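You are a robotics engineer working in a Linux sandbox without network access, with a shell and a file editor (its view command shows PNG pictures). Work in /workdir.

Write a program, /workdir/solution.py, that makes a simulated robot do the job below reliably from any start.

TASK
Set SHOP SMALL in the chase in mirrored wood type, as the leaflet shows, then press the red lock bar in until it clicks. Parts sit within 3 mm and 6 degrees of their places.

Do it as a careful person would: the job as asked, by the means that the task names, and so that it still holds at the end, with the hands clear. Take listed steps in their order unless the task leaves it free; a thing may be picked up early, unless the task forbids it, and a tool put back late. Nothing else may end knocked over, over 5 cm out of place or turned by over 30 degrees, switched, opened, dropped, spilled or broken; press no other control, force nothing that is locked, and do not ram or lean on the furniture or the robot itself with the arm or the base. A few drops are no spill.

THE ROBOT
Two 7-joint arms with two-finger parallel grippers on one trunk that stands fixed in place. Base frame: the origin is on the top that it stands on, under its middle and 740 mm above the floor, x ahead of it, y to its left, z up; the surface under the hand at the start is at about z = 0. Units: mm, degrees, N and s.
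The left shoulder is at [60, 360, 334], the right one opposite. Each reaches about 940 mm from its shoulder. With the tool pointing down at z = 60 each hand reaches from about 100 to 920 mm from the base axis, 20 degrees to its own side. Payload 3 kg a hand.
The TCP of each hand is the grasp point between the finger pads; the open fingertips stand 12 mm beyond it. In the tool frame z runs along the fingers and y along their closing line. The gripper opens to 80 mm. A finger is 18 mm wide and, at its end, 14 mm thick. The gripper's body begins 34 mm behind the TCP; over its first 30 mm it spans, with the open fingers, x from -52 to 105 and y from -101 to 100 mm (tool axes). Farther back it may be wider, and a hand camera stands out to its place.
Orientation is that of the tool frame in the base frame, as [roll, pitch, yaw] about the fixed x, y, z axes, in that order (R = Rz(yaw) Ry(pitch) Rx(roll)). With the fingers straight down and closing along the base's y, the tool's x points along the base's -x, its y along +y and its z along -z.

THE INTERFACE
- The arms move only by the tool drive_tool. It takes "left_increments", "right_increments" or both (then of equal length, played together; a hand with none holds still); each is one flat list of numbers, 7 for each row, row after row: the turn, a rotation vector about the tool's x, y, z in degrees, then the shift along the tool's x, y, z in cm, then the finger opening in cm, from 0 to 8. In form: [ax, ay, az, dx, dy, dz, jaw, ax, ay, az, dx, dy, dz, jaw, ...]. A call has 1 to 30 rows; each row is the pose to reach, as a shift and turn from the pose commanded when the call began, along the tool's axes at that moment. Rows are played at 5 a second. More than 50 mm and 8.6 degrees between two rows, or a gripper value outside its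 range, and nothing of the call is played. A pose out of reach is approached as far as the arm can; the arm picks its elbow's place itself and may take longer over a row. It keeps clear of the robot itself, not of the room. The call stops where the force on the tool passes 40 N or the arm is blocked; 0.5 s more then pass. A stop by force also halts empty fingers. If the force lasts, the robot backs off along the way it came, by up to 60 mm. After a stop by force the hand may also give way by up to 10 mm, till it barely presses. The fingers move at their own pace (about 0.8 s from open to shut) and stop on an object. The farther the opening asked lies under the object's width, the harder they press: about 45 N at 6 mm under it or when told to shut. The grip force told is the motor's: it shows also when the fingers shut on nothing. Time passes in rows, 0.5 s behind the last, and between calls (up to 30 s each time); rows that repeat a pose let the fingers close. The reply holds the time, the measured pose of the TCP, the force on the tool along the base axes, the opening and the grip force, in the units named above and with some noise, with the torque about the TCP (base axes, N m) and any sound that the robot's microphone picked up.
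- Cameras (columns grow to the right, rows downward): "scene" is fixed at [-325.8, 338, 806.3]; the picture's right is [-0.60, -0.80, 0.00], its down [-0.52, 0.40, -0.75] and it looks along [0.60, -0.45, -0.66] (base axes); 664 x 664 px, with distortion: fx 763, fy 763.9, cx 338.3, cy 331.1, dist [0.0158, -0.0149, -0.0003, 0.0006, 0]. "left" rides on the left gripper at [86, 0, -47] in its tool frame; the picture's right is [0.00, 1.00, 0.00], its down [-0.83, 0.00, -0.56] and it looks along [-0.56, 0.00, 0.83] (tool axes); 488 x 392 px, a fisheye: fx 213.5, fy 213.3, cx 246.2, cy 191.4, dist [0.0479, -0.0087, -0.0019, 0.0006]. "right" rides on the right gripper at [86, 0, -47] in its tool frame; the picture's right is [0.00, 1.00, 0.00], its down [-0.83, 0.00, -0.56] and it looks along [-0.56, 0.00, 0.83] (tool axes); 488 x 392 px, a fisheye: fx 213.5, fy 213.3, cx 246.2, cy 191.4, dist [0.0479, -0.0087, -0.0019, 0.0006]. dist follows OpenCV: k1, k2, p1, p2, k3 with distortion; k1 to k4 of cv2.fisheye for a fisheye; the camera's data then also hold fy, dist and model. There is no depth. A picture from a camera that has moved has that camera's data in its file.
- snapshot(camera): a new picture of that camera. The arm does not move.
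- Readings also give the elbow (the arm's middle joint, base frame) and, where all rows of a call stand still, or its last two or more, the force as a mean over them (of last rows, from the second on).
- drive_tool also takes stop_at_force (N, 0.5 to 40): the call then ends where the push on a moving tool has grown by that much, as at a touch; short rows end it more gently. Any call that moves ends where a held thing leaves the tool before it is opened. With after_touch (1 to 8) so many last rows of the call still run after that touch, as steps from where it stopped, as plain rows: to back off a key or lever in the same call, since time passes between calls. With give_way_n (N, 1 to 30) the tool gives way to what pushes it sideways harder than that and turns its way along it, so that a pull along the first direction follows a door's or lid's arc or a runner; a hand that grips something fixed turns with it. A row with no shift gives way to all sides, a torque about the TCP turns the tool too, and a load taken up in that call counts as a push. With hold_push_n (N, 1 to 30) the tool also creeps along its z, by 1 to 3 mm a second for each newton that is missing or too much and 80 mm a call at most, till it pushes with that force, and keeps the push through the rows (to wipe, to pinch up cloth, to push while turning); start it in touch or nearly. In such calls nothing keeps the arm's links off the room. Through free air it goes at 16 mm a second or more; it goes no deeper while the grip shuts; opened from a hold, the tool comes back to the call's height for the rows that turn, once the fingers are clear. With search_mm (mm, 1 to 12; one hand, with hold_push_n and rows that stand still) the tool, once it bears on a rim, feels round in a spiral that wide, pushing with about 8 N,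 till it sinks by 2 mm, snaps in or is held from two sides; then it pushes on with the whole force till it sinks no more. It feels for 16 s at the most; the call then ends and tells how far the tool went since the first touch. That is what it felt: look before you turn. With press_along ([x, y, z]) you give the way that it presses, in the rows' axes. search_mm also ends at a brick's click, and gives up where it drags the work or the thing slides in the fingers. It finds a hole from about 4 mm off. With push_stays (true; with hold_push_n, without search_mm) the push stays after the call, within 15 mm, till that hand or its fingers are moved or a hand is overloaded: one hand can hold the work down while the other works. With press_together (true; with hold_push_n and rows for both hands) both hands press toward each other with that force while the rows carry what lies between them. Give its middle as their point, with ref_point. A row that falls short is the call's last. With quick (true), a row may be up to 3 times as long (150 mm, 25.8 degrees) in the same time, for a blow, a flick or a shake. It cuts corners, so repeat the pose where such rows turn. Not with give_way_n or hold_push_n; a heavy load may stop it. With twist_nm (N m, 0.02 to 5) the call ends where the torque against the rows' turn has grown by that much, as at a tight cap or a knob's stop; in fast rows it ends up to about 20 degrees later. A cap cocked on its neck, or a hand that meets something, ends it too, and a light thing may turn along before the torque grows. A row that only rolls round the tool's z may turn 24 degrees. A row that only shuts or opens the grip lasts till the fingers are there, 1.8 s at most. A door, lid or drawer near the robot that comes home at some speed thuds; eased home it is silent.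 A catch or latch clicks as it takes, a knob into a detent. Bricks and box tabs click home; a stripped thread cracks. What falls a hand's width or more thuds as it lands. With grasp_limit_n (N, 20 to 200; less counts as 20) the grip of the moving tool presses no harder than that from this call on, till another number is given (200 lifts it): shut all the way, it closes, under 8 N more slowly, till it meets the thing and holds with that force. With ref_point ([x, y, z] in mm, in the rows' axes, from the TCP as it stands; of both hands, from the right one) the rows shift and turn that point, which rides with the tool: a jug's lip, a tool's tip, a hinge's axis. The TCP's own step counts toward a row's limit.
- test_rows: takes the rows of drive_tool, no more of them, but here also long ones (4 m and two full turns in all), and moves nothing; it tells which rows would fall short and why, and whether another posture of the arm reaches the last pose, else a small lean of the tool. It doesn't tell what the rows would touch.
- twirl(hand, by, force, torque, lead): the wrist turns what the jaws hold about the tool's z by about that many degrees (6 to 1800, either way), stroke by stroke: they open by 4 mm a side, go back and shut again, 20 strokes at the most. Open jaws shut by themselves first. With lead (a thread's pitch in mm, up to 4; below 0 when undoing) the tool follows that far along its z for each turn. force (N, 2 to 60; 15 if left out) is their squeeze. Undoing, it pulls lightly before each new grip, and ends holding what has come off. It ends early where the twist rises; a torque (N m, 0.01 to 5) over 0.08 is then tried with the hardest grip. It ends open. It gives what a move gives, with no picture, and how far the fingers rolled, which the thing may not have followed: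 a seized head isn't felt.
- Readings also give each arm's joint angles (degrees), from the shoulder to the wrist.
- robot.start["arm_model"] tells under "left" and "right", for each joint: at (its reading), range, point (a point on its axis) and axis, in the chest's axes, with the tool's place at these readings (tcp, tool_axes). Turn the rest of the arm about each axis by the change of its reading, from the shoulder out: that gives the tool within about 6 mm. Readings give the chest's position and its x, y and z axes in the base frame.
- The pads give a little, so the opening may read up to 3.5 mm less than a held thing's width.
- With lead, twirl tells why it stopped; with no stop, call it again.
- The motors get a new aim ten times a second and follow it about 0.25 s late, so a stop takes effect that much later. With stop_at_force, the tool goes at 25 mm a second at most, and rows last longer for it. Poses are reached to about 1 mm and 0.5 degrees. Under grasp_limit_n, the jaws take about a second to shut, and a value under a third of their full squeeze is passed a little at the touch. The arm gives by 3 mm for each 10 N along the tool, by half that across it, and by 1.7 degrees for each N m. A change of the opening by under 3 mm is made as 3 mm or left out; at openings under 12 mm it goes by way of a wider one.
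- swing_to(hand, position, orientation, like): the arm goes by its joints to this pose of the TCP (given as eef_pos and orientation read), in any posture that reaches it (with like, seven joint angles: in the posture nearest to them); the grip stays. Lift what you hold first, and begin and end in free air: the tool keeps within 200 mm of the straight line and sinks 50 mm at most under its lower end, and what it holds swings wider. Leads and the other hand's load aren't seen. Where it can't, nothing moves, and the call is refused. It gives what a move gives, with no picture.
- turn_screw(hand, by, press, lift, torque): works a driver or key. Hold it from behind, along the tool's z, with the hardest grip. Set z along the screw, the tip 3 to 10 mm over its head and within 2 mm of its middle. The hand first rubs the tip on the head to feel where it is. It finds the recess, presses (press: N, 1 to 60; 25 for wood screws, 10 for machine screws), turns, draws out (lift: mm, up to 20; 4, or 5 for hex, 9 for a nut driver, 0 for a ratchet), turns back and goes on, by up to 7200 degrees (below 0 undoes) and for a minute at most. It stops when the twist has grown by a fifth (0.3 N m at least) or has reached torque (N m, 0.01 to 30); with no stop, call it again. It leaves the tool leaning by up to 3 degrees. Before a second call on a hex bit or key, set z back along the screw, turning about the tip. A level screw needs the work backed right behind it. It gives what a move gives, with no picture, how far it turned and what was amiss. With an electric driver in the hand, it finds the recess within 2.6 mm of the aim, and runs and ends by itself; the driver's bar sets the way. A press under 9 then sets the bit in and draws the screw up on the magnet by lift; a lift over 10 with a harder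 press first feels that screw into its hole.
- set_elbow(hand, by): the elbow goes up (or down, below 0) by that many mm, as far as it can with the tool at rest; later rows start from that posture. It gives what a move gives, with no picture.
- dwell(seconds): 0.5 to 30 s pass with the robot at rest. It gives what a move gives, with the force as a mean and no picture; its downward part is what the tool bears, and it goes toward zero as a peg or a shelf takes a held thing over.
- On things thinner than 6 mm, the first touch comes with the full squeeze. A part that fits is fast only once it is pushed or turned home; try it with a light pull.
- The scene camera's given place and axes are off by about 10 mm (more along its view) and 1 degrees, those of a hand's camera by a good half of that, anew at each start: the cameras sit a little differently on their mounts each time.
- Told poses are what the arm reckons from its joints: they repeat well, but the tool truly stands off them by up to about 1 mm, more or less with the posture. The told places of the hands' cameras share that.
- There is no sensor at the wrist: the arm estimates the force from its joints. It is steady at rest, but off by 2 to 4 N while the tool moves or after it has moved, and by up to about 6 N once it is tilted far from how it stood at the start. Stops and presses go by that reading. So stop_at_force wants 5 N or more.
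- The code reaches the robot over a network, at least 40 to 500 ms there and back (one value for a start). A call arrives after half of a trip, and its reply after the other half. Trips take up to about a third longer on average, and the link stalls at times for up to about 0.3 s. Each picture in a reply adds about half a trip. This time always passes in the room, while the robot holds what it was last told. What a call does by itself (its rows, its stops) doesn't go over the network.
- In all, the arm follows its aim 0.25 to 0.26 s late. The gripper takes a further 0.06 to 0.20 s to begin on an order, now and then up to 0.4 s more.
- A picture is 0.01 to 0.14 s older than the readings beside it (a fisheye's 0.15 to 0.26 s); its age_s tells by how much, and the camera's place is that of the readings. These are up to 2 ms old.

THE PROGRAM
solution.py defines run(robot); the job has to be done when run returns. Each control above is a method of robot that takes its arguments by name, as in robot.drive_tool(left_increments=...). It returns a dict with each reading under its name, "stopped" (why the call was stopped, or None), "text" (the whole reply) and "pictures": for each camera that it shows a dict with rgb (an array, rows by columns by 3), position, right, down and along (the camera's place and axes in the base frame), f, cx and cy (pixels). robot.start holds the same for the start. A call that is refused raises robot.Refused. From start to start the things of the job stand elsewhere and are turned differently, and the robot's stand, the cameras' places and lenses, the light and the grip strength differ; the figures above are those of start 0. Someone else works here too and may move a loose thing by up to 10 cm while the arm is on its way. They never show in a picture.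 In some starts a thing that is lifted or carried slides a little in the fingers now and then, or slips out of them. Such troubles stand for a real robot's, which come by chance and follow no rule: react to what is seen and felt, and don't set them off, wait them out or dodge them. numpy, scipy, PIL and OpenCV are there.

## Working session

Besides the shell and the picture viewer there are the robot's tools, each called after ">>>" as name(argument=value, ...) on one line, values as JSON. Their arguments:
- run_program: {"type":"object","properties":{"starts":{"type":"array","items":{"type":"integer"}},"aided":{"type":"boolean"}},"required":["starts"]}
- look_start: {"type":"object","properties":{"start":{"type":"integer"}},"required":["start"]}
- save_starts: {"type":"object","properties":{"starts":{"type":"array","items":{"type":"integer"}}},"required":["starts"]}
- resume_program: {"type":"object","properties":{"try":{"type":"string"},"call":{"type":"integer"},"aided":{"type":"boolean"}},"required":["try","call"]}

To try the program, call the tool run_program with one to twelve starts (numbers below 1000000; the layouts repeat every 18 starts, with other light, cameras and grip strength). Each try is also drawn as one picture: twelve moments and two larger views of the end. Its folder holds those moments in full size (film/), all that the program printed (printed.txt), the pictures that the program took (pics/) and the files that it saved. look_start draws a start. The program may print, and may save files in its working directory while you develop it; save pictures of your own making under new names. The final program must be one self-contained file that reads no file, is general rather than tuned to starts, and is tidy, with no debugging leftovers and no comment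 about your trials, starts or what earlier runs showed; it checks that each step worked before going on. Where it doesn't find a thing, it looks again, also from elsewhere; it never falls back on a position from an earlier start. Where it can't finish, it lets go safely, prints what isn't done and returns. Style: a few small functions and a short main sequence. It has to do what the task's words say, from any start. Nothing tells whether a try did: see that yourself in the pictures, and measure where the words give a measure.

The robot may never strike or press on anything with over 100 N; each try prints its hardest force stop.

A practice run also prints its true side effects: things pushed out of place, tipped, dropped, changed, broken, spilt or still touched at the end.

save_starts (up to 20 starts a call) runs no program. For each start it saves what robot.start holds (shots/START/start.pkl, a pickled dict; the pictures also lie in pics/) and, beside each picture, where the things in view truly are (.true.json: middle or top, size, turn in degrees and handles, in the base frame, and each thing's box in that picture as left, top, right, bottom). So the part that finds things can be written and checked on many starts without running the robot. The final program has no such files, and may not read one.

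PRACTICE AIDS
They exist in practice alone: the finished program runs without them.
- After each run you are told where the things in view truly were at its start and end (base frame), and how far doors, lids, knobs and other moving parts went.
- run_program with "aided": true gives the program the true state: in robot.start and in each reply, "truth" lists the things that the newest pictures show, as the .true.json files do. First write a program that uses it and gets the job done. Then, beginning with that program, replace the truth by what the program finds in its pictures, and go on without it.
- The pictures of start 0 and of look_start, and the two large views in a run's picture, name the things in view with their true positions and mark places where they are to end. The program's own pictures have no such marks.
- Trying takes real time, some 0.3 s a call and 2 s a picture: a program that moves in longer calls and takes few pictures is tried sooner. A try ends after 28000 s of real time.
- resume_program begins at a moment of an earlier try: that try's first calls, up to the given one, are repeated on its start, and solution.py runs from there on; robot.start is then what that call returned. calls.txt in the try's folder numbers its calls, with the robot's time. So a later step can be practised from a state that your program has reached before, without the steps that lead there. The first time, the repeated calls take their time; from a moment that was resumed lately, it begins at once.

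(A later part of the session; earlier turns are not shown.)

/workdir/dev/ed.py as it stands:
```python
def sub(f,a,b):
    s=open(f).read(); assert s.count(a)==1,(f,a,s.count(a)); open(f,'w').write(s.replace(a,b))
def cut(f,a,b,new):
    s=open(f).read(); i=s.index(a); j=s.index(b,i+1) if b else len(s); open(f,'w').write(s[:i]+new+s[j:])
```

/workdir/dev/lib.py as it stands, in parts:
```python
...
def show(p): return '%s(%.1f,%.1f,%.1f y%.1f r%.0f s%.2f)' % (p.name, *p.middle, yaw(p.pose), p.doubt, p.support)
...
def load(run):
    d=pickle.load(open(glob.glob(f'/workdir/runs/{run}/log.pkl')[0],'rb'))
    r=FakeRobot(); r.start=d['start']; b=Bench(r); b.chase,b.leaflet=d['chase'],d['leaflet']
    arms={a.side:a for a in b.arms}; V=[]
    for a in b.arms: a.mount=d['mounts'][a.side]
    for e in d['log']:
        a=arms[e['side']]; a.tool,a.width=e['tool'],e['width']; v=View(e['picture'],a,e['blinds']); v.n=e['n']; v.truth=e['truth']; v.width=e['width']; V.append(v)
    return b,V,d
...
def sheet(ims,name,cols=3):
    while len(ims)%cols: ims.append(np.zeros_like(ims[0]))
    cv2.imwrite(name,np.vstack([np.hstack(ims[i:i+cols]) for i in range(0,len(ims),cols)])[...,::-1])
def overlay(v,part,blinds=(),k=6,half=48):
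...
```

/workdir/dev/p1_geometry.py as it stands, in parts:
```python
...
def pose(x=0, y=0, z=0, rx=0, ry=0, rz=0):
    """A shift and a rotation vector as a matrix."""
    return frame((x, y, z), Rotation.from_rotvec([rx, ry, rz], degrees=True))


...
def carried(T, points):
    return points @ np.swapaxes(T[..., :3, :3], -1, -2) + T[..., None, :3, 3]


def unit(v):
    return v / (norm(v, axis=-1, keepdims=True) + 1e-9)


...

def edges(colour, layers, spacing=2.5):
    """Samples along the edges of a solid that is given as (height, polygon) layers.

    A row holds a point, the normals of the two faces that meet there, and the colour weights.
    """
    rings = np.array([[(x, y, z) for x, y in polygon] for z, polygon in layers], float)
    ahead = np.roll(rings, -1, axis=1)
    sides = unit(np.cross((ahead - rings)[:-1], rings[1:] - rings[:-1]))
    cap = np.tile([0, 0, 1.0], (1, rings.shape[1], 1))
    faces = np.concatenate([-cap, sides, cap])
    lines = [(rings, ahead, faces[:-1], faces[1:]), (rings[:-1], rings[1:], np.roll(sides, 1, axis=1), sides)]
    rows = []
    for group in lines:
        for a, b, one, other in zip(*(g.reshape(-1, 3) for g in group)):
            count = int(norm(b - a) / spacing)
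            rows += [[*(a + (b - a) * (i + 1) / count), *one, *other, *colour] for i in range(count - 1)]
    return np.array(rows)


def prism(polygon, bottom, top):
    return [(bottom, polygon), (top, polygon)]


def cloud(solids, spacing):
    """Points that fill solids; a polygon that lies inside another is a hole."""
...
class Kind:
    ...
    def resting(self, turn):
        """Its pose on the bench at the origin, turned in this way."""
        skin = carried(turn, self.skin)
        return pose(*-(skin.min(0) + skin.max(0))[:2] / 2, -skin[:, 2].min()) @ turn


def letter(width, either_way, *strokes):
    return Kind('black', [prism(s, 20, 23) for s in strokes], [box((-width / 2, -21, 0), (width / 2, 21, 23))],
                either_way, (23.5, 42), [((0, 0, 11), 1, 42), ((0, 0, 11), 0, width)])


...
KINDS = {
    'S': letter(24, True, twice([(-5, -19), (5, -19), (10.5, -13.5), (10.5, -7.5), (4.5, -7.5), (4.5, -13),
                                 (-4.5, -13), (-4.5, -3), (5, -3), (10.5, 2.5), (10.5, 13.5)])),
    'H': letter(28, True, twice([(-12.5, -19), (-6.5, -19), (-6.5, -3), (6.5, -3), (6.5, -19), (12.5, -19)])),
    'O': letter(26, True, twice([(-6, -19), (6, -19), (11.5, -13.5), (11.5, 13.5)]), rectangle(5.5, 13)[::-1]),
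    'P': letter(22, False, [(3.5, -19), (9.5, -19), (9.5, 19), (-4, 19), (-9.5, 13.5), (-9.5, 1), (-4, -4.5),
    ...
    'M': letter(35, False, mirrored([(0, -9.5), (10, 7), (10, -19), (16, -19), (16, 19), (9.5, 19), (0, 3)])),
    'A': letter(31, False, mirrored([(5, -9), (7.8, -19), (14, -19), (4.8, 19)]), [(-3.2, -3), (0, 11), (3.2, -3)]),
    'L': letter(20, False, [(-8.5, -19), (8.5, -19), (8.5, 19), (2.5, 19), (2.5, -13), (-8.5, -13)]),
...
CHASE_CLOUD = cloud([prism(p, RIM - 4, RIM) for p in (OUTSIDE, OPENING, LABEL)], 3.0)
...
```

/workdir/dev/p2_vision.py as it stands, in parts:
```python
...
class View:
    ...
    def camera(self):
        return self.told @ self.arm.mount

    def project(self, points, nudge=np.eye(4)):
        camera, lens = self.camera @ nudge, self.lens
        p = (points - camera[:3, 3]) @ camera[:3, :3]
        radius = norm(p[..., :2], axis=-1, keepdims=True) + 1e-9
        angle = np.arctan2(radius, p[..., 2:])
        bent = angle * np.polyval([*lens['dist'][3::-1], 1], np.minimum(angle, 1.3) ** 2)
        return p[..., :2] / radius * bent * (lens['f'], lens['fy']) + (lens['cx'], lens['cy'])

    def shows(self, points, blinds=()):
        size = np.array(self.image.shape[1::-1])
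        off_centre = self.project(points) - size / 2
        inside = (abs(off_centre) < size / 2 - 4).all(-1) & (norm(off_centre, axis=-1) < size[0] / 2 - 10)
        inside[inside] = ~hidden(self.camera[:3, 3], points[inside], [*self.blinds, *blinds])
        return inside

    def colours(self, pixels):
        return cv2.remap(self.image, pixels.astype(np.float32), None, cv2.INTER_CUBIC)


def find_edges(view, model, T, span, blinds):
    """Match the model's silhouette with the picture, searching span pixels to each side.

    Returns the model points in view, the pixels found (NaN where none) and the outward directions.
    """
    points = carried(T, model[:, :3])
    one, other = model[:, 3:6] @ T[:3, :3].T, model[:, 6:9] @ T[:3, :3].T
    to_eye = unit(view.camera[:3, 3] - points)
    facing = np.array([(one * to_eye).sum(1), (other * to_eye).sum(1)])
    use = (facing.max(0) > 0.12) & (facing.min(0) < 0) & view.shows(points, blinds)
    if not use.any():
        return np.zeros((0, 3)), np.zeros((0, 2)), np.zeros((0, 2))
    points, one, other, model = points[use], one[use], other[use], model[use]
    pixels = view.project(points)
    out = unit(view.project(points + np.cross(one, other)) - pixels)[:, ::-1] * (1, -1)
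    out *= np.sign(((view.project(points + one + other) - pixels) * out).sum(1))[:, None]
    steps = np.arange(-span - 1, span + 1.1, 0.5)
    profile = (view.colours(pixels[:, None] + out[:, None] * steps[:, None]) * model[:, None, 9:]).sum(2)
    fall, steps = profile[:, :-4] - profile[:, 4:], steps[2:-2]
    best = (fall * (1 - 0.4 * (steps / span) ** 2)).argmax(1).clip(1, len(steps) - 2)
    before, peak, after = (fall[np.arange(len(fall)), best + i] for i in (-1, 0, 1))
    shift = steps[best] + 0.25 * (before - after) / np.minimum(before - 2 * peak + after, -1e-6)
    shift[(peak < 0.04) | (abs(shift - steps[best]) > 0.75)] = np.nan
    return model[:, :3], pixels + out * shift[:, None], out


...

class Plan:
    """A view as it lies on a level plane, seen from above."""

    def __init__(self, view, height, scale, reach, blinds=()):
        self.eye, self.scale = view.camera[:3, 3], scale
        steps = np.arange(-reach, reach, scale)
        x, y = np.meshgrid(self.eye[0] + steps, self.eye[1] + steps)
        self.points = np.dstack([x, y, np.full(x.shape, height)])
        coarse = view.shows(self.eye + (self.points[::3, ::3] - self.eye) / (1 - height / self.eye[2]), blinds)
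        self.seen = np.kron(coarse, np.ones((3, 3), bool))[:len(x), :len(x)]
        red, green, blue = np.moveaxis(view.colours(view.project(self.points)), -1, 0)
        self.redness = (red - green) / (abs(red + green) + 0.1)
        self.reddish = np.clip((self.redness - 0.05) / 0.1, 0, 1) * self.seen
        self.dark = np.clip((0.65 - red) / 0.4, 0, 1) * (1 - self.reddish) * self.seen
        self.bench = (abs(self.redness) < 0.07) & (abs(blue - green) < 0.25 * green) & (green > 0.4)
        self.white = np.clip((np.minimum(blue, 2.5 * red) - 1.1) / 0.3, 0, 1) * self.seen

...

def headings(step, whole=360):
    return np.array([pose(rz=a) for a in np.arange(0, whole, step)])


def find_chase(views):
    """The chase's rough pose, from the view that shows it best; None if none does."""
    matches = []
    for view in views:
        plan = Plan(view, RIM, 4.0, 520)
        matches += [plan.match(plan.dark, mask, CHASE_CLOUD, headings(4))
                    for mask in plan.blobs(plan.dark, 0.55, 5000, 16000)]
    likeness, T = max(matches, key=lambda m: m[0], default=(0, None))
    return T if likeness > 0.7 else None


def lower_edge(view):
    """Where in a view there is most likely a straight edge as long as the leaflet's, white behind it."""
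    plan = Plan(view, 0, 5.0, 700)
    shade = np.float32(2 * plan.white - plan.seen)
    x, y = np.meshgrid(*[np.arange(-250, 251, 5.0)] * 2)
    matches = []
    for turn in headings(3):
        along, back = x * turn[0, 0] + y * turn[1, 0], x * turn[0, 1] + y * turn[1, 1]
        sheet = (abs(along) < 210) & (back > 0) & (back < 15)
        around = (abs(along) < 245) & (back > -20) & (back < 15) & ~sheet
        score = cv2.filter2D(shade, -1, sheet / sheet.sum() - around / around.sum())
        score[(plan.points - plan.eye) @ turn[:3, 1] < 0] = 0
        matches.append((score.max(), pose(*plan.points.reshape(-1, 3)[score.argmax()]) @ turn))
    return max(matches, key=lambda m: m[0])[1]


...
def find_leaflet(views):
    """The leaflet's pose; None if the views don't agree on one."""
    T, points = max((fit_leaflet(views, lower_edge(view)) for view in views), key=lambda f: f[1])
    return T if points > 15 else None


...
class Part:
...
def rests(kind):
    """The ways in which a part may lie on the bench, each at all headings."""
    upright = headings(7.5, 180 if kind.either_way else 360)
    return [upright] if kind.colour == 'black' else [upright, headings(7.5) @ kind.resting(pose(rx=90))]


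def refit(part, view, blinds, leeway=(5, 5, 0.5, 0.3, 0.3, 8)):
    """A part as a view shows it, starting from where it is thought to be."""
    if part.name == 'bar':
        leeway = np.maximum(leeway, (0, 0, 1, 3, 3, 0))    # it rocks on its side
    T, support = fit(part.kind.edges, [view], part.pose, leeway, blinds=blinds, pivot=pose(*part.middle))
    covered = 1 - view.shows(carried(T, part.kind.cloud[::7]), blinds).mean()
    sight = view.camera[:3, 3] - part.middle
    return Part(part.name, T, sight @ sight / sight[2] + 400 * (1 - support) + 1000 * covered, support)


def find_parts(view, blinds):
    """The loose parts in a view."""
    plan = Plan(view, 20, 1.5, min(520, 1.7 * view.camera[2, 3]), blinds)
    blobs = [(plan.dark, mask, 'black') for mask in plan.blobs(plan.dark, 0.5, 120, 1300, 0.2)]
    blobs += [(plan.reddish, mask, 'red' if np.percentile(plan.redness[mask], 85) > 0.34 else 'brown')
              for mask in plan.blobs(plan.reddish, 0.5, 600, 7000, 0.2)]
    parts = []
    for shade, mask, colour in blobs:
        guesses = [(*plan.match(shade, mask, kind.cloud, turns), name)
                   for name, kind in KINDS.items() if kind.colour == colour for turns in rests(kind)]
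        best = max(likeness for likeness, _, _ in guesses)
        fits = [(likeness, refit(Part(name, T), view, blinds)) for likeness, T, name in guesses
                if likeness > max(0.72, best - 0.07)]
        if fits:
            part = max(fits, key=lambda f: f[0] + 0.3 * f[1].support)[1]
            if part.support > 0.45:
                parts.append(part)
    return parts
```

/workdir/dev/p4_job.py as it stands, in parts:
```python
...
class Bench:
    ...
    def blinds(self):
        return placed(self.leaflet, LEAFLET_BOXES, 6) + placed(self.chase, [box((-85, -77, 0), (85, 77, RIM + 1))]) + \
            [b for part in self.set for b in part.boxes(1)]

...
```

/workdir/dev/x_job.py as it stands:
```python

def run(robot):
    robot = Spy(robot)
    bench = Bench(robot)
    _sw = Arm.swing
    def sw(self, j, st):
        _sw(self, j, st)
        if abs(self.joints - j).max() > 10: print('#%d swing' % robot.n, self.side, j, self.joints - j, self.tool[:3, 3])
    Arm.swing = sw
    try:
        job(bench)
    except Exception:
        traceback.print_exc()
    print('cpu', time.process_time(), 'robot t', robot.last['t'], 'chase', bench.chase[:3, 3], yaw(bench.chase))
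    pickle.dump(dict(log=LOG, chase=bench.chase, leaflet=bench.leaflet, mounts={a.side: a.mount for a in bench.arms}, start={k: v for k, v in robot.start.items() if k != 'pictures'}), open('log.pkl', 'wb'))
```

View /tmp/a.png

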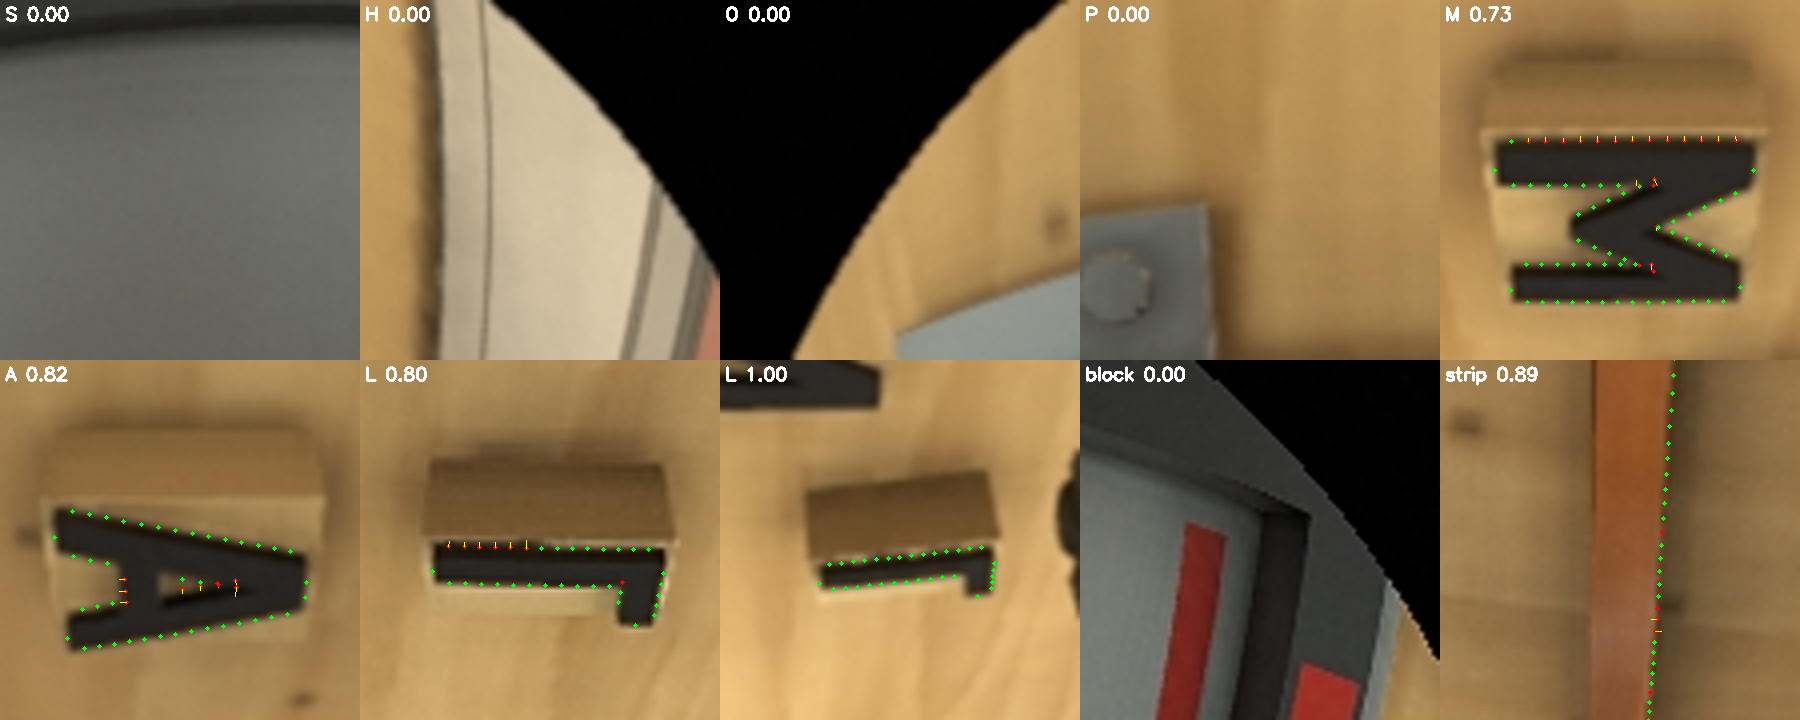

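```bash
cd /workdir/dev; cat > t_glyph.py <<'E'
src=open('/workdir/dev/lib.py').read(); exec(src)
b,V,d=load('015_start0')
cases=[(9,'S',404,13,56),(12,'H',566,221,69),(12,'M',562,155,139),(15,'O',283.6,16,128),(18,'P',397.5,154,-87),(18,'L',320,227,-82),(29,'S',155,72,41),(29,'L',137,157,152),(32,'M',562,155,139),(34,'M',350.5,151,90),(37,'A',236.5,-219,-84),(30,'A',237,-219.5,-84),(8,'A',237,-219,-84),(40,'L',320,227,-82)]
cases=[(i,n,pose(x,y,0,rz=a)) for i,n,x,y,a in cases]
for n,x in zip('SHOP',(53.6,27.6,.6,-23.4)):
    for i in (23,27,28): cases.append((i,n,b.chase@pose(x,36.6,6)))
g=open('/workdir/dev/p1_geometry.py').read()
for base in (18,19,19.5,20,21):
    ns={}; exec(g.replace('prism(s, 20, 23)',f'prism(s, {base}, 23)'),ns); KINDS=ns['KINDS']
    res={}
    for i,n,T in cases: res.setdefault(n,[]).append(refit(Part(n,T),V[i],[]).support)
    print(base,{k:round(float(np.mean(v)),2) for k,v in res.items()},np.mean(sum(res.values(),[])))
ns={}; exec(g.replace('prism(s, 20, 23)',f'prism(s, 19.5, 23)'),ns); KINDS=ns['KINDS']
ims=[overlay(V[i],refit(Part(n,T),V[i],[]),k=3,half=60) for i,n,T in [cases[k] for k in (15,18,21,24,4,2,8,11,12,5)]]
sheet(ims,'/tmp/a.png',5)
E
python t_glyph.py
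```

```text
18 {'S': 0.74, 'H': 0.86, 'M': 0.67, 'O': 0.86, 'P': 0.68, 'L': 0.74, 'A': 0.59} 0.740934837069969
19 {'S': 0.92, 'H': 0.99, 'M': 0.81, 'O': 0.97, 'P': 0.84, 'L': 0.92, 'A': 0.77} 0.8941701146901404
19.5 {'S': 0.93, 'H': 0.99, 'M': 0.89, 'O': 0.99, 'P': 0.88, 'L': 0.96, 'A': 0.83} 0.9280640482794927
20 {'S': 0.91, 'H': 1.0, 'M': 0.89, 'O': 0.98, 'P': 0.88, 'L': 0.91, 'A': 0.87} 0.9219148048534731
21 {'S': 0.7, 'H': 0.79, 'M': 0.84, 'O': 0.85, 'P': 0.7, 'L': 0.7, 'A': 0.84} 0.7695570412876859
```

View /tmp/a.png

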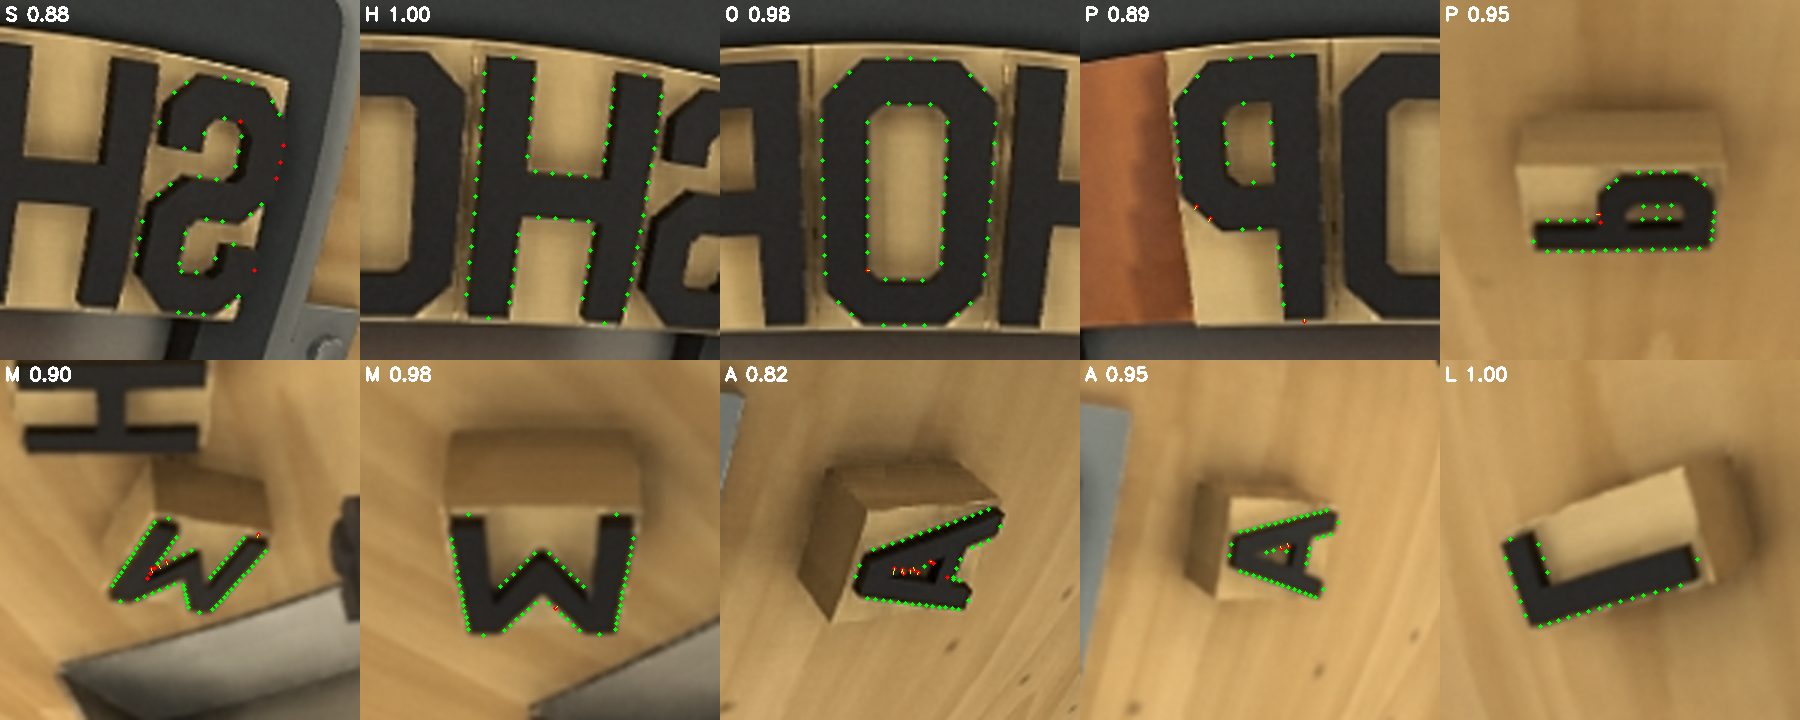

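```bash
cd /workdir/dev; python - <<'E'
from ed import *
sub('p1_geometry.py','prism(s, 20, 23)','prism(s, 19.7, 23)')
sub('p1_geometry.py','def edges(colour, layers, spacing=2.5)','def edges(colour, layers, spacing=2)')
sub('p1_geometry.py','[(-3.2, -3), (0, 11), (3.2, -3)]','[(-3, -3), (0, 9), (3, -3)]')
sub('p2_vision.py','facing.max(0) > 0.12','facing.max(0) > 0.02')
sub('p2_vision.py','''class Plan:''','''def ramp(value, low, high):
    return np.clip((value - low) / (high - low), 0, 1)


def shades(colours):
    """How much some colours look like each of the things, from 0 to 1."""
    red, green, blue = np.moveaxis(colours, -1, 0)
    redness = (red - green) / (abs(red + green) + 0.1)
    reddish = ramp(redness, 0.05, 0.15)
    return {'black': ramp(red, 0.65, 0.25) * ramp(blue - 0.85 * red, 0, 0.08) * (1 - reddish),
            'brown': reddish, 'red': reddish, 'bright red': ramp(redness, 0.3, 0.38),
            'white': ramp(np.minimum(blue, 2.5 * red), 1.1, 1.4),
            'bench': (abs(redness) < 0.07) & (abs(blue - green) < 0.25 * green) & (green > 0.4)}


class Plan:''')
cut('p2_vision.py',"        red, green, blue = np.moveaxis(view.colours",'def headings','''        self.shades = {name: shade * self.seen for name, shade in shades(view.colours(view.project(self.points))).items()}

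    def blobs(self, colour, least, most, on_bench=0.0):
        """The patches of a colour whose area is in a range and that are wholly in view, as masks."""
        count, labels, stats, _ = cv2.connectedComponentsWithStats(np.uint8(self.shades[colour] > 0.5))
        for i in range(1, count):
            if least < stats[i, cv2.CC_STAT_AREA] * self.scale ** 2 < most:
                mask = cv2.dilate(np.uint8(labels == i), np.ones((5, 5))) > 0
                around = cv2.dilate(np.uint8(mask), np.ones((13, 13))) > mask
                if self.seen[mask].mean() > 0.97 and self.shades['bench'][around].mean() >= on_bench:
                    yield mask

    def match(self, colour, mask, points, turns):
        """Of several poses of a cloud, the one that looks most like a blob: the likeness and its pose there."""
        spots, weights = self.points[mask], self.shades[colour][mask]
        middle = weights @ spots / weights.sum()
        slant = (self.eye - middle)[:2] / (self.eye - middle)[2]
        turned = carried(turns, points)
        flat = turned[..., :2] - (turned[..., 2:] - middle[2]) * slant
        centres = flat.mean(1)
        cells = np.rint((flat - centres[:, None] + (middle - spots[0])[:2]) / self.scale).astype(int)
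        own = np.rint((spots - spots[0])[:, :2] / self.scale).astype(int)
        low = min(cells.min(), own.min())
        sheets = np.zeros((len(turns), *[max(cells.max(), own.max()) - low + 1] * 2), bool)
        sheets[np.arange(len(turns))[:, None], cells[..., 0] - low, cells[..., 1] - low] = True
        likeness = sheets[:, own[:, 0] - low, own[:, 1] - low] @ weights / np.sqrt(sheets.sum((1, 2))) / norm(weights)
        best = likeness.argmax()
        return likeness[best], pose(*(middle[:2] - centres[best])) @ turns[best]


''')
sub('p2_vision.py','''[plan.match(plan.dark, mask, CHASE_CLOUD, headings(4))
                    for mask in plan.blobs(plan.dark, 0.55, 5000, 16000)]''',"""[plan.match('black', mask, CHASE_CLOUD, headings(4)) for mask in plan.blobs('black', 5000, 16000)]""")
sub('p2_vision.py','2 * plan.white',"2 * plan.shades['white']")
cut('p2_vision.py','    covered = 1 -','def find_parts','''    points = carried(T, part.kind.cloud[::7])
    shown = view.shows(points, blinds)
    filled = shades(view.colours(view.project(points)[None]))[part.kind.colour][0] @ shown / max(1, shown.sum())
    support, sight = support * ramp(filled, 0.3, 0.7), view.camera[:3, 3] - part.middle
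    return Part(part.name, T, sight @ sight / sight[2] + 400 * (1 - support) + 1000 * (1 - shown.mean()), support)


''')
cut('p2_vision.py','    blobs = [(plan.dark','        best = max','''    blobs = [('black', mask) for mask in plan.blobs('black', 120, 1300, 0.2)]
    blobs += [('red' if plan.shades['bright red'][mask].mean() > 0.15 else 'brown', mask)
              for mask in plan.blobs('brown', 600, 7000, 0.2)]
    parts = []
    for colour, mask in blobs:
        guesses = [(*plan.match(colour, mask, kind.cloud, turns), name)
                   for name, kind in KINDS.items() if kind.colour == colour for turns in rests(kind)]
''')
exec(open('/workdir/dev/lib.py').read())
for run in ('015_start0','008_start11'):
    b,V,d=load(run)
    if '11' in run: b.leaflet=find_leaflet(V[:4])
    print(find_chase(V[:4])[:3,3])
    for i,v in enumerate(V):
        P=find_parts(v,b.blinds())
        if P: print(i,'; '.join(show(p) for p in P if p.doubt>0))
E
./mk.sh p1_geometry.py p2_vision.py p3_arm.py p4_job.py p5_main.py dbg.py x_job.py
```

```text
[ 375.7 -150.3    0. ]
1 M(562.3,155.6,11.4 y139.4 r558 s0.64); strip(253.4,-304.7,5.1 y9.3 r1305 s0.92)
2 bar(579.2,-454.4,9.5 y119.6 r780 s0.64); block(301.3,-401.6,8.8 y25.0 r508 s0.77)
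3 block(300.4,-401.9,8.9 y26.3 r632 s0.79); strip(256.5,-299.7,9.0 y9.8 r581 s0.84)
4 S(404.5,13.7,11.5 y55.5 r459 s0.95); O(283.2,15.9,11.5 y127.8 r356 s0.95)
5 A(236.7,-220.1,11.6 y-84.0 r384 s0.76)
6 A(235.8,-219.3,11.4 y-83.8 r642 s0.60)
7 S(404.8,13.9,11.3 y55.4 r456 s0.95); O(283.6,16.7,11.4 y127.6 r346 s0.97)
8 A(236.6,-219.0,11.5 y-84.3 r371 s0.82); S(404.7,14.1,11.4 y56.1 r809 s0.54)
9 S(404.1,12.9,11.4 y55.8 r218 s0.93)
10 A(236.0,-219.5,11.4 y-84.5 r678 s0.62)
11 A(236.0,-219.4,11.4 y-84.2 r654 s0.63)
12 M(561.8,154.6,11.4 y139.4 r376 s0.92); H(566.1,221.2,11.4 y69.0 r205 s0.96)
13 A(235.4,-219.9,11.3 y-84.1 r740 s0.63)
14 A(235.7,-219.6,11.3 y-84.0 r722 s0.60)
15 O(284.1,16.2,11.3 y127.8 r211 s0.95)
16 A(235.4,-220.0,11.3 y-84.4 r834 s0.59)
17 A(235.4,-219.9,11.3 y-83.9 r823 s0.55)
18 M(563.3,154.4,11.2 y139.4 r564 s0.74); P(397.6,154.1,11.5 y-86.6 r210 s0.94); L(319.8,227.0,11.4 y-81.6 r163 s1.00)
19 A(235.4,-219.8,11.3 y-84.2 r948 s0.49)
20 A(236.0,-219.3,11.3 y-84.7 r901 s0.54)
21 A(236.5,-220.3,11.5 y-84.7 r632 s0.68); block(299.9,-401.8,8.4 y25.1 r365 s0.52)
29 S(155.2,72.4,11.6 y41.6 r217 s0.91)
30 A(236.8,-219.9,11.6 y-84.2 r368 s0.79)
31 A(236.4,-219.8,11.6 y-84.2 r369 s0.79)
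32 M(561.9,154.5,11.3 y139.3 r231 s0.99)
34 M(350.6,151.1,11.6 y90.3 r278 s0.78); L(319.3,228.7,11.3 y-82.1 r403 s0.98)
35 A(235.9,-219.3,11.3 y-84.4 r485 s0.79)
37 A(237.0,-219.3,11.4 y-84.7 r290 s0.75)
40 L(320.5,226.9,11.5 y-82.0 r284 s0.88)
[ 276.5 -154.     0. ]
0 block(423.5,-171.9,8.9 y8.5 r892 s1.00)
2 O(311.7,-35.2,11.4 y133.1 r705 s0.45); bar(305.9,-470.5,9.4 y-125.1 r702 s0.48)
3 bar(305.6,-471.9,9.4 y-126.1 r693 s0.84); strip(243.2,-332.2,8.8 y137.4 r578 s0.95); block(427.3,-172.0,8.9 y12.9 r449 s0.81)
4 S(111.6,-207.9,11.4 y53.8 r337 s0.92); O(312.0,-35.5,11.4 y132.6 r258 s0.99)
5 S(224.0,-19.8,11.4 y31.7 r615 s0.81); P(131.5,14.2,11.5 y7.1 r1004 s0.57)
6 S(110.2,-207.2,11.5 y53.1 r351 s0.90); O(313.1,-36.6,11.6 y132.5 r259 s0.99)
7 S(225.5,-20.4,11.5 y30.2 r480 s0.88); A(133.5,17.1,11.5 y-6.9 r653 s0.77)
8 S(110.3,-207.3,11.5 y53.0 r672 s0.56); O(312.9,-36.8,11.4 y132.4 r414 s0.96); S(225.8,-20.9,11.4 y30.9 r588 s0.82); P(134.3,14.5,11.5 y6.0 r968 s0.59)
built
```

>>> run_program(starts=[0], aided=true)

```text
start 0: the program ran to its end; ended at 505 s after 307 calls; force stops 0; side effects: none; picture: runs/016_start0/film.png
truly, at the start (base frame, mm): type letter s middle [154.0, 72.0, 12.0], turned -139.0 degrees; type letter h middle [566.0, 221.0, 12.0], turned -111.0 degrees; type letter o middle [283.0, 16.0, 12.0], turned -52.0 degrees; type letter p middle [397.0, 154.0, 12.0], turned -87.0 degrees; type letter s middle [404.0, 13.0, 12.0], turned 56.0 degrees; type letter m middle [562.0, 155.0, 12.0], turned 139.0 degrees; type letter a middle [236.0, -219.0, 12.0], turned -84.0 degrees; type letter l middle [136.0, 157.0, 12.0], turned 152.0 degrees; type letter l middle [320.0, 227.0, 12.0], turned -82.0 degrees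; spacing block middle [300.0, -401.0, 9.0], turned -155.0 degrees; spacing strip middle [256.0, -299.0, 9.0], turned -171.0 degrees; lock bar middle [577.0, -453.0, 10.0], turned 119.0 degrees; type setting leaflet middle [605.0, -124.0, 133.0], turned -81.0 degrees
truly, at the end (base frame, mm): type letter s middle [154.0, 72.0, 12.0], turned -139.0 degrees; type letter h middle [417.0, -178.0, 18.0], turned -90.0 degrees; type letter o middle [417.0, -151.0, 18.0], turned -90.0 degrees; type letter p middle [417.0, -126.0, 18.0], turned -90.0 degrees; type letter s middle [416.0, -204.0, 18.0], turned 90.0 degrees; type letter m middle [562.0, 155.0, 12.0], turned 139.0 degrees; type letter a middle [236.0, -219.0, 12.0], turned -84.0 degrees; type letter l middle [136.0, 157.0, 12.0], turned 152.0 degrees; type letter l middle [320.0, 227.0, 12.0], turned -82.0 degrees; spacing block middle [416.0, -100.0, 15.0], turned 90.0 degrees; spacing strip middle [390.0, -150.0, 15.0], turned 90.0 degrees; lock bar middle [577.0, -453.0, 10.0], turned 119.0 degrees; type setting leaflet middle [605.0, -124.0, 133.0], turned -81.0 degrees
 -0.1  0.2] [-2.6, 2.1, 2.1]
chase [-0.1  0.2  0.1 -0.1 -0.1 -0.1] 0.916256157635468
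set P [-0.1 -0.4  0.1  0.  -0.1  1. ] 0.6346153846153846
take block(299.2,-402.1,8.6 y24.9 r342 s0.58) right 2.347084268753233 [   0.     0.    23.5 -180.     0.     0. ] to [ 417.  -100.5    6. ] [  17.1   15.1  -37.8  155.4 -143.3  -15.5  -80.4] [ 43.   16.   -5.9 147.7   5.7  16.5 -58.1]
held block [ 1.1  0.  -0.6  0.  -0.5 -0.4] 0.9032258064516129
chase [ 0.6 -0.2  0.1 -0.  -0.  -0.1] 0.9585492227979274
  at [-2.9 -2.2 27.6  0.   0.   0.3] [1.5, 1.1, 0.6]
  at [-2.3 -1.4 12.   0.   0.  -0.2] [1.2, 0.4, 0.1]
  at [ 0.3 -2.4 11.6  0.   0.  -0.2] [0.4, 1.0, -0.1]
  at [ 0.1 -1.8  1.2  0.   0.  -0.2] [0.4, 1.3, -0.5]
  at [ 0.7 -0.3  0.8 -0.3  0.   0.3] [-1.2, 1.4, -0.1]
  at [ 0.8 -0.3  0.6  0.  -0.1  0.2] [-4.6, 3.7, 2.0]
chase [ 0.4 -0.1 -0.2 -0.1 -0.  -0.1] 0.966824644549763
set block [-0.1 -0.9  0.3 -0.   0.   0.2] 0.9318181818181818
take strip(256.4,-299.5,8.5 y9.3 r226 s0.88) right 2.4034413527028606 [   0.    0.   19. -180.    0.    0.] to [ 360.9 -149.8    6. ] [  33.    11.1  -27.1  160.9 -150.   -10.5  -32.5] [ 42.5   9.9  -6.  160.8   6.3   9.5 -59.6]
held strip [-0.4 -0.1 -0.2  0.  -0.2  0. ] 0.9222222222222223
chase [ 0.3  0.1 -0.3  0.   0.1 -0.1] 0.9396984924623115
  at [-0.3 -0.7 13.8 -0.2  0.  19.5] [0.2, -0.1, 0.6]
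  at [-0.6 -0.1  1.3 -0.1  0.  20. ] [-0.1, 0.2, 0.1]
  at [ 0.4  0.5  0.8 -0.2  0.2  0.1] [1.3, 0.3, 0.3]
  at [-0.2 -0.4  0.5  0.2 -0.1  0.2] [0.6, -0.2, 0.2]
chase [ 0.5  0.1 -0.3  0.   0.1 -0.1] 0.9563318777292577
set strip [ 1.1 -0.4  0.1 -0.   0.   0.1] 0.8142857142857143
chase [ 0.9  0.  -0.1 -0.  -0.  -0.1] 0.9327354260089686
  pushed [-0.9  0.1  0.2  0.  -0.   0.2] [-3.1, -0.5, -0.1]
chase [ 0.8  0.1 -0.2  0.1 -0.1 -0. ] 0.9868995633187773
set strip [ 0.   0.   0.2 -0.1  0.   0.1] 0.8873239436619719
Traceback (most recent call last):
  File "solution.py", line 1115, in run
    job(bench)
    ~~~^^^^^^^
  File "solution.py", line 1071, in job
    set_part(bench, name, slot)
    ~~~~~~~~^^^^^^^^^^^^^^^^^^^
  File "solution.py", line 990, in set_part
    part, move = line_up(bench, name, bench.chase @ slot)
                 ~~~~~~~^^^^^^^^^^^^^^^^^^^^^^^^^^^^^^^^^
  File "solution.py", line 888, in line_up
    part = bench.find(name)
  File "solution.py", line 776, in find
    raise Setback(f"the {name} can't be found")
<run_path>.Setback: the S can't be found
cpu 22.760881285 robot t 504.6 chase [ 380.3 -149.8   -0. ] -90.04255797356653
```

```bash
cd /workdir/dev; cat >> lib.py <<'E'
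NAMES={'spacing block':'block','spacing strip':'strip','lock bar':'bar'}
def true_parts(things):
    out=[]
    for t in things or []:
        n=t['name']; n=n[-1].upper() if n.startswith('type letter') else NAMES.get(n)
        if n is None: continue
        T=pose(*t['centre'],rz=t['yaw'])
        if n=='bar' and t['tilt']>45: out.append(Part(n,pose(*t['centre'][:2],0,rz=t['yaw'])@KINDS[n].resting(pose(rx=90))))
        else: out.append(Part(n,pose(*t['centre'][:2],t['foot_top_z'][0],rz=t['yaw'])))
    return out
E
python - <<'E'
exec(open('/workdir/dev/lib.py').read())
np.set_printoptions(precision=2)
for run in ('015_start0','008_start11'):
    b,V,d=load(run); rows=[]
    for i,v in enumerate(V):
        for p in true_parts(v.truth):
            if p.kind.colour!='black' or p.pose[2,3]>2: continue
            eye=v.camera[:3,3]; s=eye-p.middle
            if s[2]/norm(s)<.5 or not v.shows(carried(p.pose,p.kind.skin),b.blinds()).all(): continue
            g=v.colours(v.project(carried(p.pose,p.kind.cloud))[None])[0]
            w=p.kind.size[0]/2; side=[]
            for n,c in (((1,0,0),(w,0,9)),((-1,0,0),(-w,0,9)),((0,1,0),(0,21,9)),((0,-1,0),(0,-21,9))):
                if (p.pose[:3,:3]@n)@unit(s)>.25: side.append(v.colours(v.project(carried(p.pose,np.array([c],float)))[None])[0,0])
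            sd=min(side,key=lambda c:c[0]) if side else np.full(3,np.nan)
            rows.append([norm(s),*np.median(g,0),*sd])
    rows=np.array(sorted(rows)); print(run); print(rows[::3]); print(rows[np.argsort(rows[:,4])[:4]])
E
```

```text
015_start0
[[131.36   0.23   0.28   0.41   0.67   0.62   0.57]
 [136.32   0.2    0.23   0.34   0.69   0.64   0.59]
 [141.09   0.2    0.23   0.33   0.73   0.7    0.67]
 [141.66   0.21   0.24   0.34   0.66   0.62   0.57]
 [175.42   0.27   0.32   0.47   0.59   0.56   0.53]
 [205.6    0.24   0.27   0.36   0.53   0.5    0.46]
 [233.12   0.24   0.28   0.38   0.61   0.58   0.53]
 [309.6    0.26   0.28   0.31   0.67   0.65   0.62]
 [371.87   0.37   0.37   0.38   0.68   0.64   0.57]
 [418.73   0.38   0.38   0.38   0.69   0.65   0.6 ]
 [427.09   0.45   0.45   0.46   0.79   0.78   0.74]
 [434.42   0.35   0.35   0.35   0.78   0.76   0.73]
 [458.17   0.41   0.41   0.4    0.6    0.56   0.51]
 [510.59   0.41   0.41   0.37   0.6    0.56   0.5 ]
 [562.14   0.27   0.26   0.19   0.56   0.53   0.48]
 [619.92   0.28   0.23   0.1    0.65   0.61   0.59]]
[[189.93   0.23   0.27   0.36   0.48   0.44   0.39]
 [202.04   0.24   0.26   0.31   0.48   0.45   0.39]
 [618.5    0.37   0.36   0.31   0.53   0.5    0.43]
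 [205.6    0.24   0.27   0.36   0.53   0.5    0.46]]
008_start11
[[196.76   0.24   0.29   0.44   0.33   0.35   0.36]
 [414.46   0.27   0.27   0.28   0.34   0.36   0.4 ]
 [461.91   0.73   0.73   0.79   0.74   0.74   0.8 ]
 [494.24   0.72   0.72   0.78   0.71   0.72   0.77]]
[[196.76   0.24   0.29   0.44   0.33   0.35   0.36]
 [202.62   0.24   0.29   0.42   0.33   0.36   0.4 ]
 [414.46   0.27   0.27   0.28   0.34   0.36   0.4 ]
 [484.04   0.37   0.37   0.35   0.4    0.41   0.41]]
```

```bash
cd /workdir/dev; python - <<'E'
from ed import *
cut('p2_vision.py','def shades(','class Plan','''def shades(view, points):
    """How much a grid of points looks like each of the things, from 0 to 1."""
    red, green, blue = np.moveaxis(view.colours(view.project(points)), -1, 0)
    redness = (red - green) / (abs(red + green) + 0.1)
    reddish = ramp(redness, 0.05, 0.15)
    neutral = ramp(blue - 0.85 * red + norm(points - view.camera[:3, 3], axis=-1) / 1500, 0.1, 0.18)  # hue blurs with range
    return {'black': ramp(red, 0.65, 0.25) * neutral * (1 - reddish),
            'brown': reddish, 'red': reddish, 'bright red': ramp(redness, 0.3, 0.38),
            'white': ramp(np.minimum(blue, 2.5 * red), 1.1, 1.4),
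            'bench': (abs(redness) < 0.07) & (abs(blue - green) < 0.25 * green) & (green > 0.4)}


''')
sub('p2_vision.py','shades(view.colours(view.project(self.points)))','shades(view, self.points)')
sub('p2_vision.py','shades(view.colours(view.project(points)[None]))','shades(view, points[None])')
sub('p2_vision.py','ramp(filled, 0.3, 0.7)','ramp(filled, 0.2, 0.45)')
exec(open('/workdir/dev/lib.py').read())
for run in ('015_start0','008_start11'):
    b,V,d=load(run)
    if '11' in run: b.leaflet=find_leaflet(V[:4])
    print(find_chase(V[:4])[:3,3])
    for i,v in enumerate(V):
        P=find_parts(v,b.blinds())
        if P and (i<9 or i in(21,24,29,34,40)): print(i,'; '.join(show(p) for p in P if p.doubt>0))
E
./mk.sh p1_geometry.py p2_vision.py p3_arm.py p4_job.py p5_main.py dbg.py x_job.py
```

```text
[ 375.6 -150.1    0. ]
0 S(404.5,13.2,11.5 y53.9 r544 s0.97); O(283.9,16.7,11.4 y127.2 r525 s0.97); M(562.8,155.3,11.4 y139.7 r583 s0.88); P(397.4,154.4,11.5 y-87.2 r401 s0.98); H(566.8,221.3,11.4 y68.9 r702 s0.54); L(320.2,227.4,11.5 y-82.4 r465 s0.73)
1 A(236.3,-218.5,11.5 y-85.3 r1157 s0.81); S(404.6,13.7,11.5 y56.6 r510 s0.97); O(283.9,16.9,11.4 y129.3 r603 s0.97); S(154.9,73.1,11.5 y39.1 r735 s1.00); M(562.3,155.6,11.4 y139.3 r439 s0.94); P(397.1,154.9,11.5 y-86.8 r434 s0.89); L(136.7,157.5,11.5 y151.3 r935 s0.46); strip(253.4,-304.7,5.1 y9.3 r1305 s0.92)
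2 O(283.3,15.9,11.5 y127.8 r568 s1.00); S(404.2,13.4,11.5 y56.5 r585 s0.97); P(397.0,155.5,11.5 y-85.1 r867 s0.94); H(566.6,223.8,11.5 y69.0 r1158 s1.00); bar(579.2,-454.4,9.5 y119.6 r780 s0.64); block(301.3,-401.6,8.8 y25.0 r508 s0.77)
3 A(236.3,-219.2,11.5 y-84.1 r559 s0.93); S(403.7,13.0,11.5 y56.2 r519 s1.00); O(283.1,16.2,11.5 y127.2 r621 s1.00); S(153.8,72.0,11.5 y41.4 r900 s1.00); P(396.2,153.8,11.5 y-85.9 r763 s1.00); L(318.7,226.8,11.5 y-82.8 r990 s1.00); block(300.4,-401.9,8.9 y26.3 r559 s0.98); strip(256.5,-299.7,9.0 y9.8 r523 s0.99)
4 S(404.5,13.7,11.5 y55.5 r459 s0.95); O(283.2,15.9,11.5 y127.6 r356 s0.95)
5 A(236.7,-220.1,11.6 y-84.0 r385 s0.76); S(404.3,13.6,11.5 y55.1 r673 s0.83)
6 A(235.8,-219.3,11.4 y-83.8 r538 s0.85)
7 S(404.8,13.9,11.4 y55.4 r454 s0.95); O(283.6,16.7,11.4 y127.6 r346 s0.97)
8 A(236.6,-219.0,11.5 y-84.3 r364 s0.84); S(404.7,14.0,11.4 y56.0 r680 s0.84)
21 A(236.5,-220.3,11.5 y-84.4 r597 s0.76); block(299.9,-401.8,8.4 y25.1 r274 s0.75)
29 S(155.2,72.4,11.5 y41.6 r217 s0.91); L(137.1,157.0,11.5 y151.5 r331 s0.61)
34 M(350.6,151.2,11.6 y90.3 r278 s0.78); L(319.3,228.7,11.3 y-82.1 r401 s0.98)
40 L(320.5,226.9,11.5 y-82.0 r292 s0.85)
[ 276.3 -153.4    0. ]
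0 O(309.3,-34.0,11.4 y131.6 r591 s1.00); L(611.6,672.5,11.5 y-40.5 r1165 s0.77); block(423.5,-171.9,8.9 y8.5 r892 s1.00)
2 O(311.7,-35.1,11.4 y133.2 r487 s1.00); bar(305.9,-470.5,9.4 y-125.1 r702 s0.48); block(428.4,-172.1,8.9 y11.3 r476 s0.81)
3 S(110.9,-207.9,11.5 y53.4 r771 s0.97); M(23.9,-95.8,11.5 y37.9 r1049 s0.89); L(117.6,-73.2,11.5 y142.6 r988 s0.54); O(311.6,-35.7,11.4 y133.2 r543 s0.99); S(224.3,-20.6,11.5 y29.9 r667 s0.98); A(132.0,15.7,11.5 y-7.6 r923 s0.87); P(166.3,157.6,11.5 y62.6 r1058 s0.98); bar(305.6,-471.9,9.4 y-126.1 r693 s0.84); strip(243.2,-332.2,8.8 y137.4 r578 s0.95); block(427.3,-172.0,8.9 y12.9 r449 s0.81)
4 S(111.6,-207.9,11.4 y53.8 r344 s0.91); O(312.0,-35.5,11.4 y132.6 r257 s0.99)
5 L(117.3,-72.2,11.4 y142.0 r675 s0.98); S(224.0,-19.8,11.4 y31.7 r563 s0.94); A(131.5,16.5,11.4 y-7.2 r919 s0.81); block(428.5,-172.4,8.5 y8.3 r387 s0.58)
6 S(110.2,-207.2,11.5 y53.4 r345 s0.91); O(313.1,-36.6,11.6 y132.5 r259 s0.99)
7 L(118.0,-71.6,11.5 y141.9 r461 s0.71); S(225.5,-20.4,11.5 y30.2 r481 s0.88); A(133.5,17.0,11.5 y-6.9 r609 s0.88)
8 S(110.2,-207.3,11.5 y53.0 r538 s0.90); L(118.9,-72.0,11.4 y142.7 r657 s0.93); O(312.9,-36.8,11.4 y132.5 r414 s0.96); S(225.8,-20.8,11.4 y31.4 r561 s0.88); A(134.3,16.3,11.4 y-7.8 r887 s0.82); block(428.4,-174.7,8.4 y8.5 r399 s0.57)
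built
```

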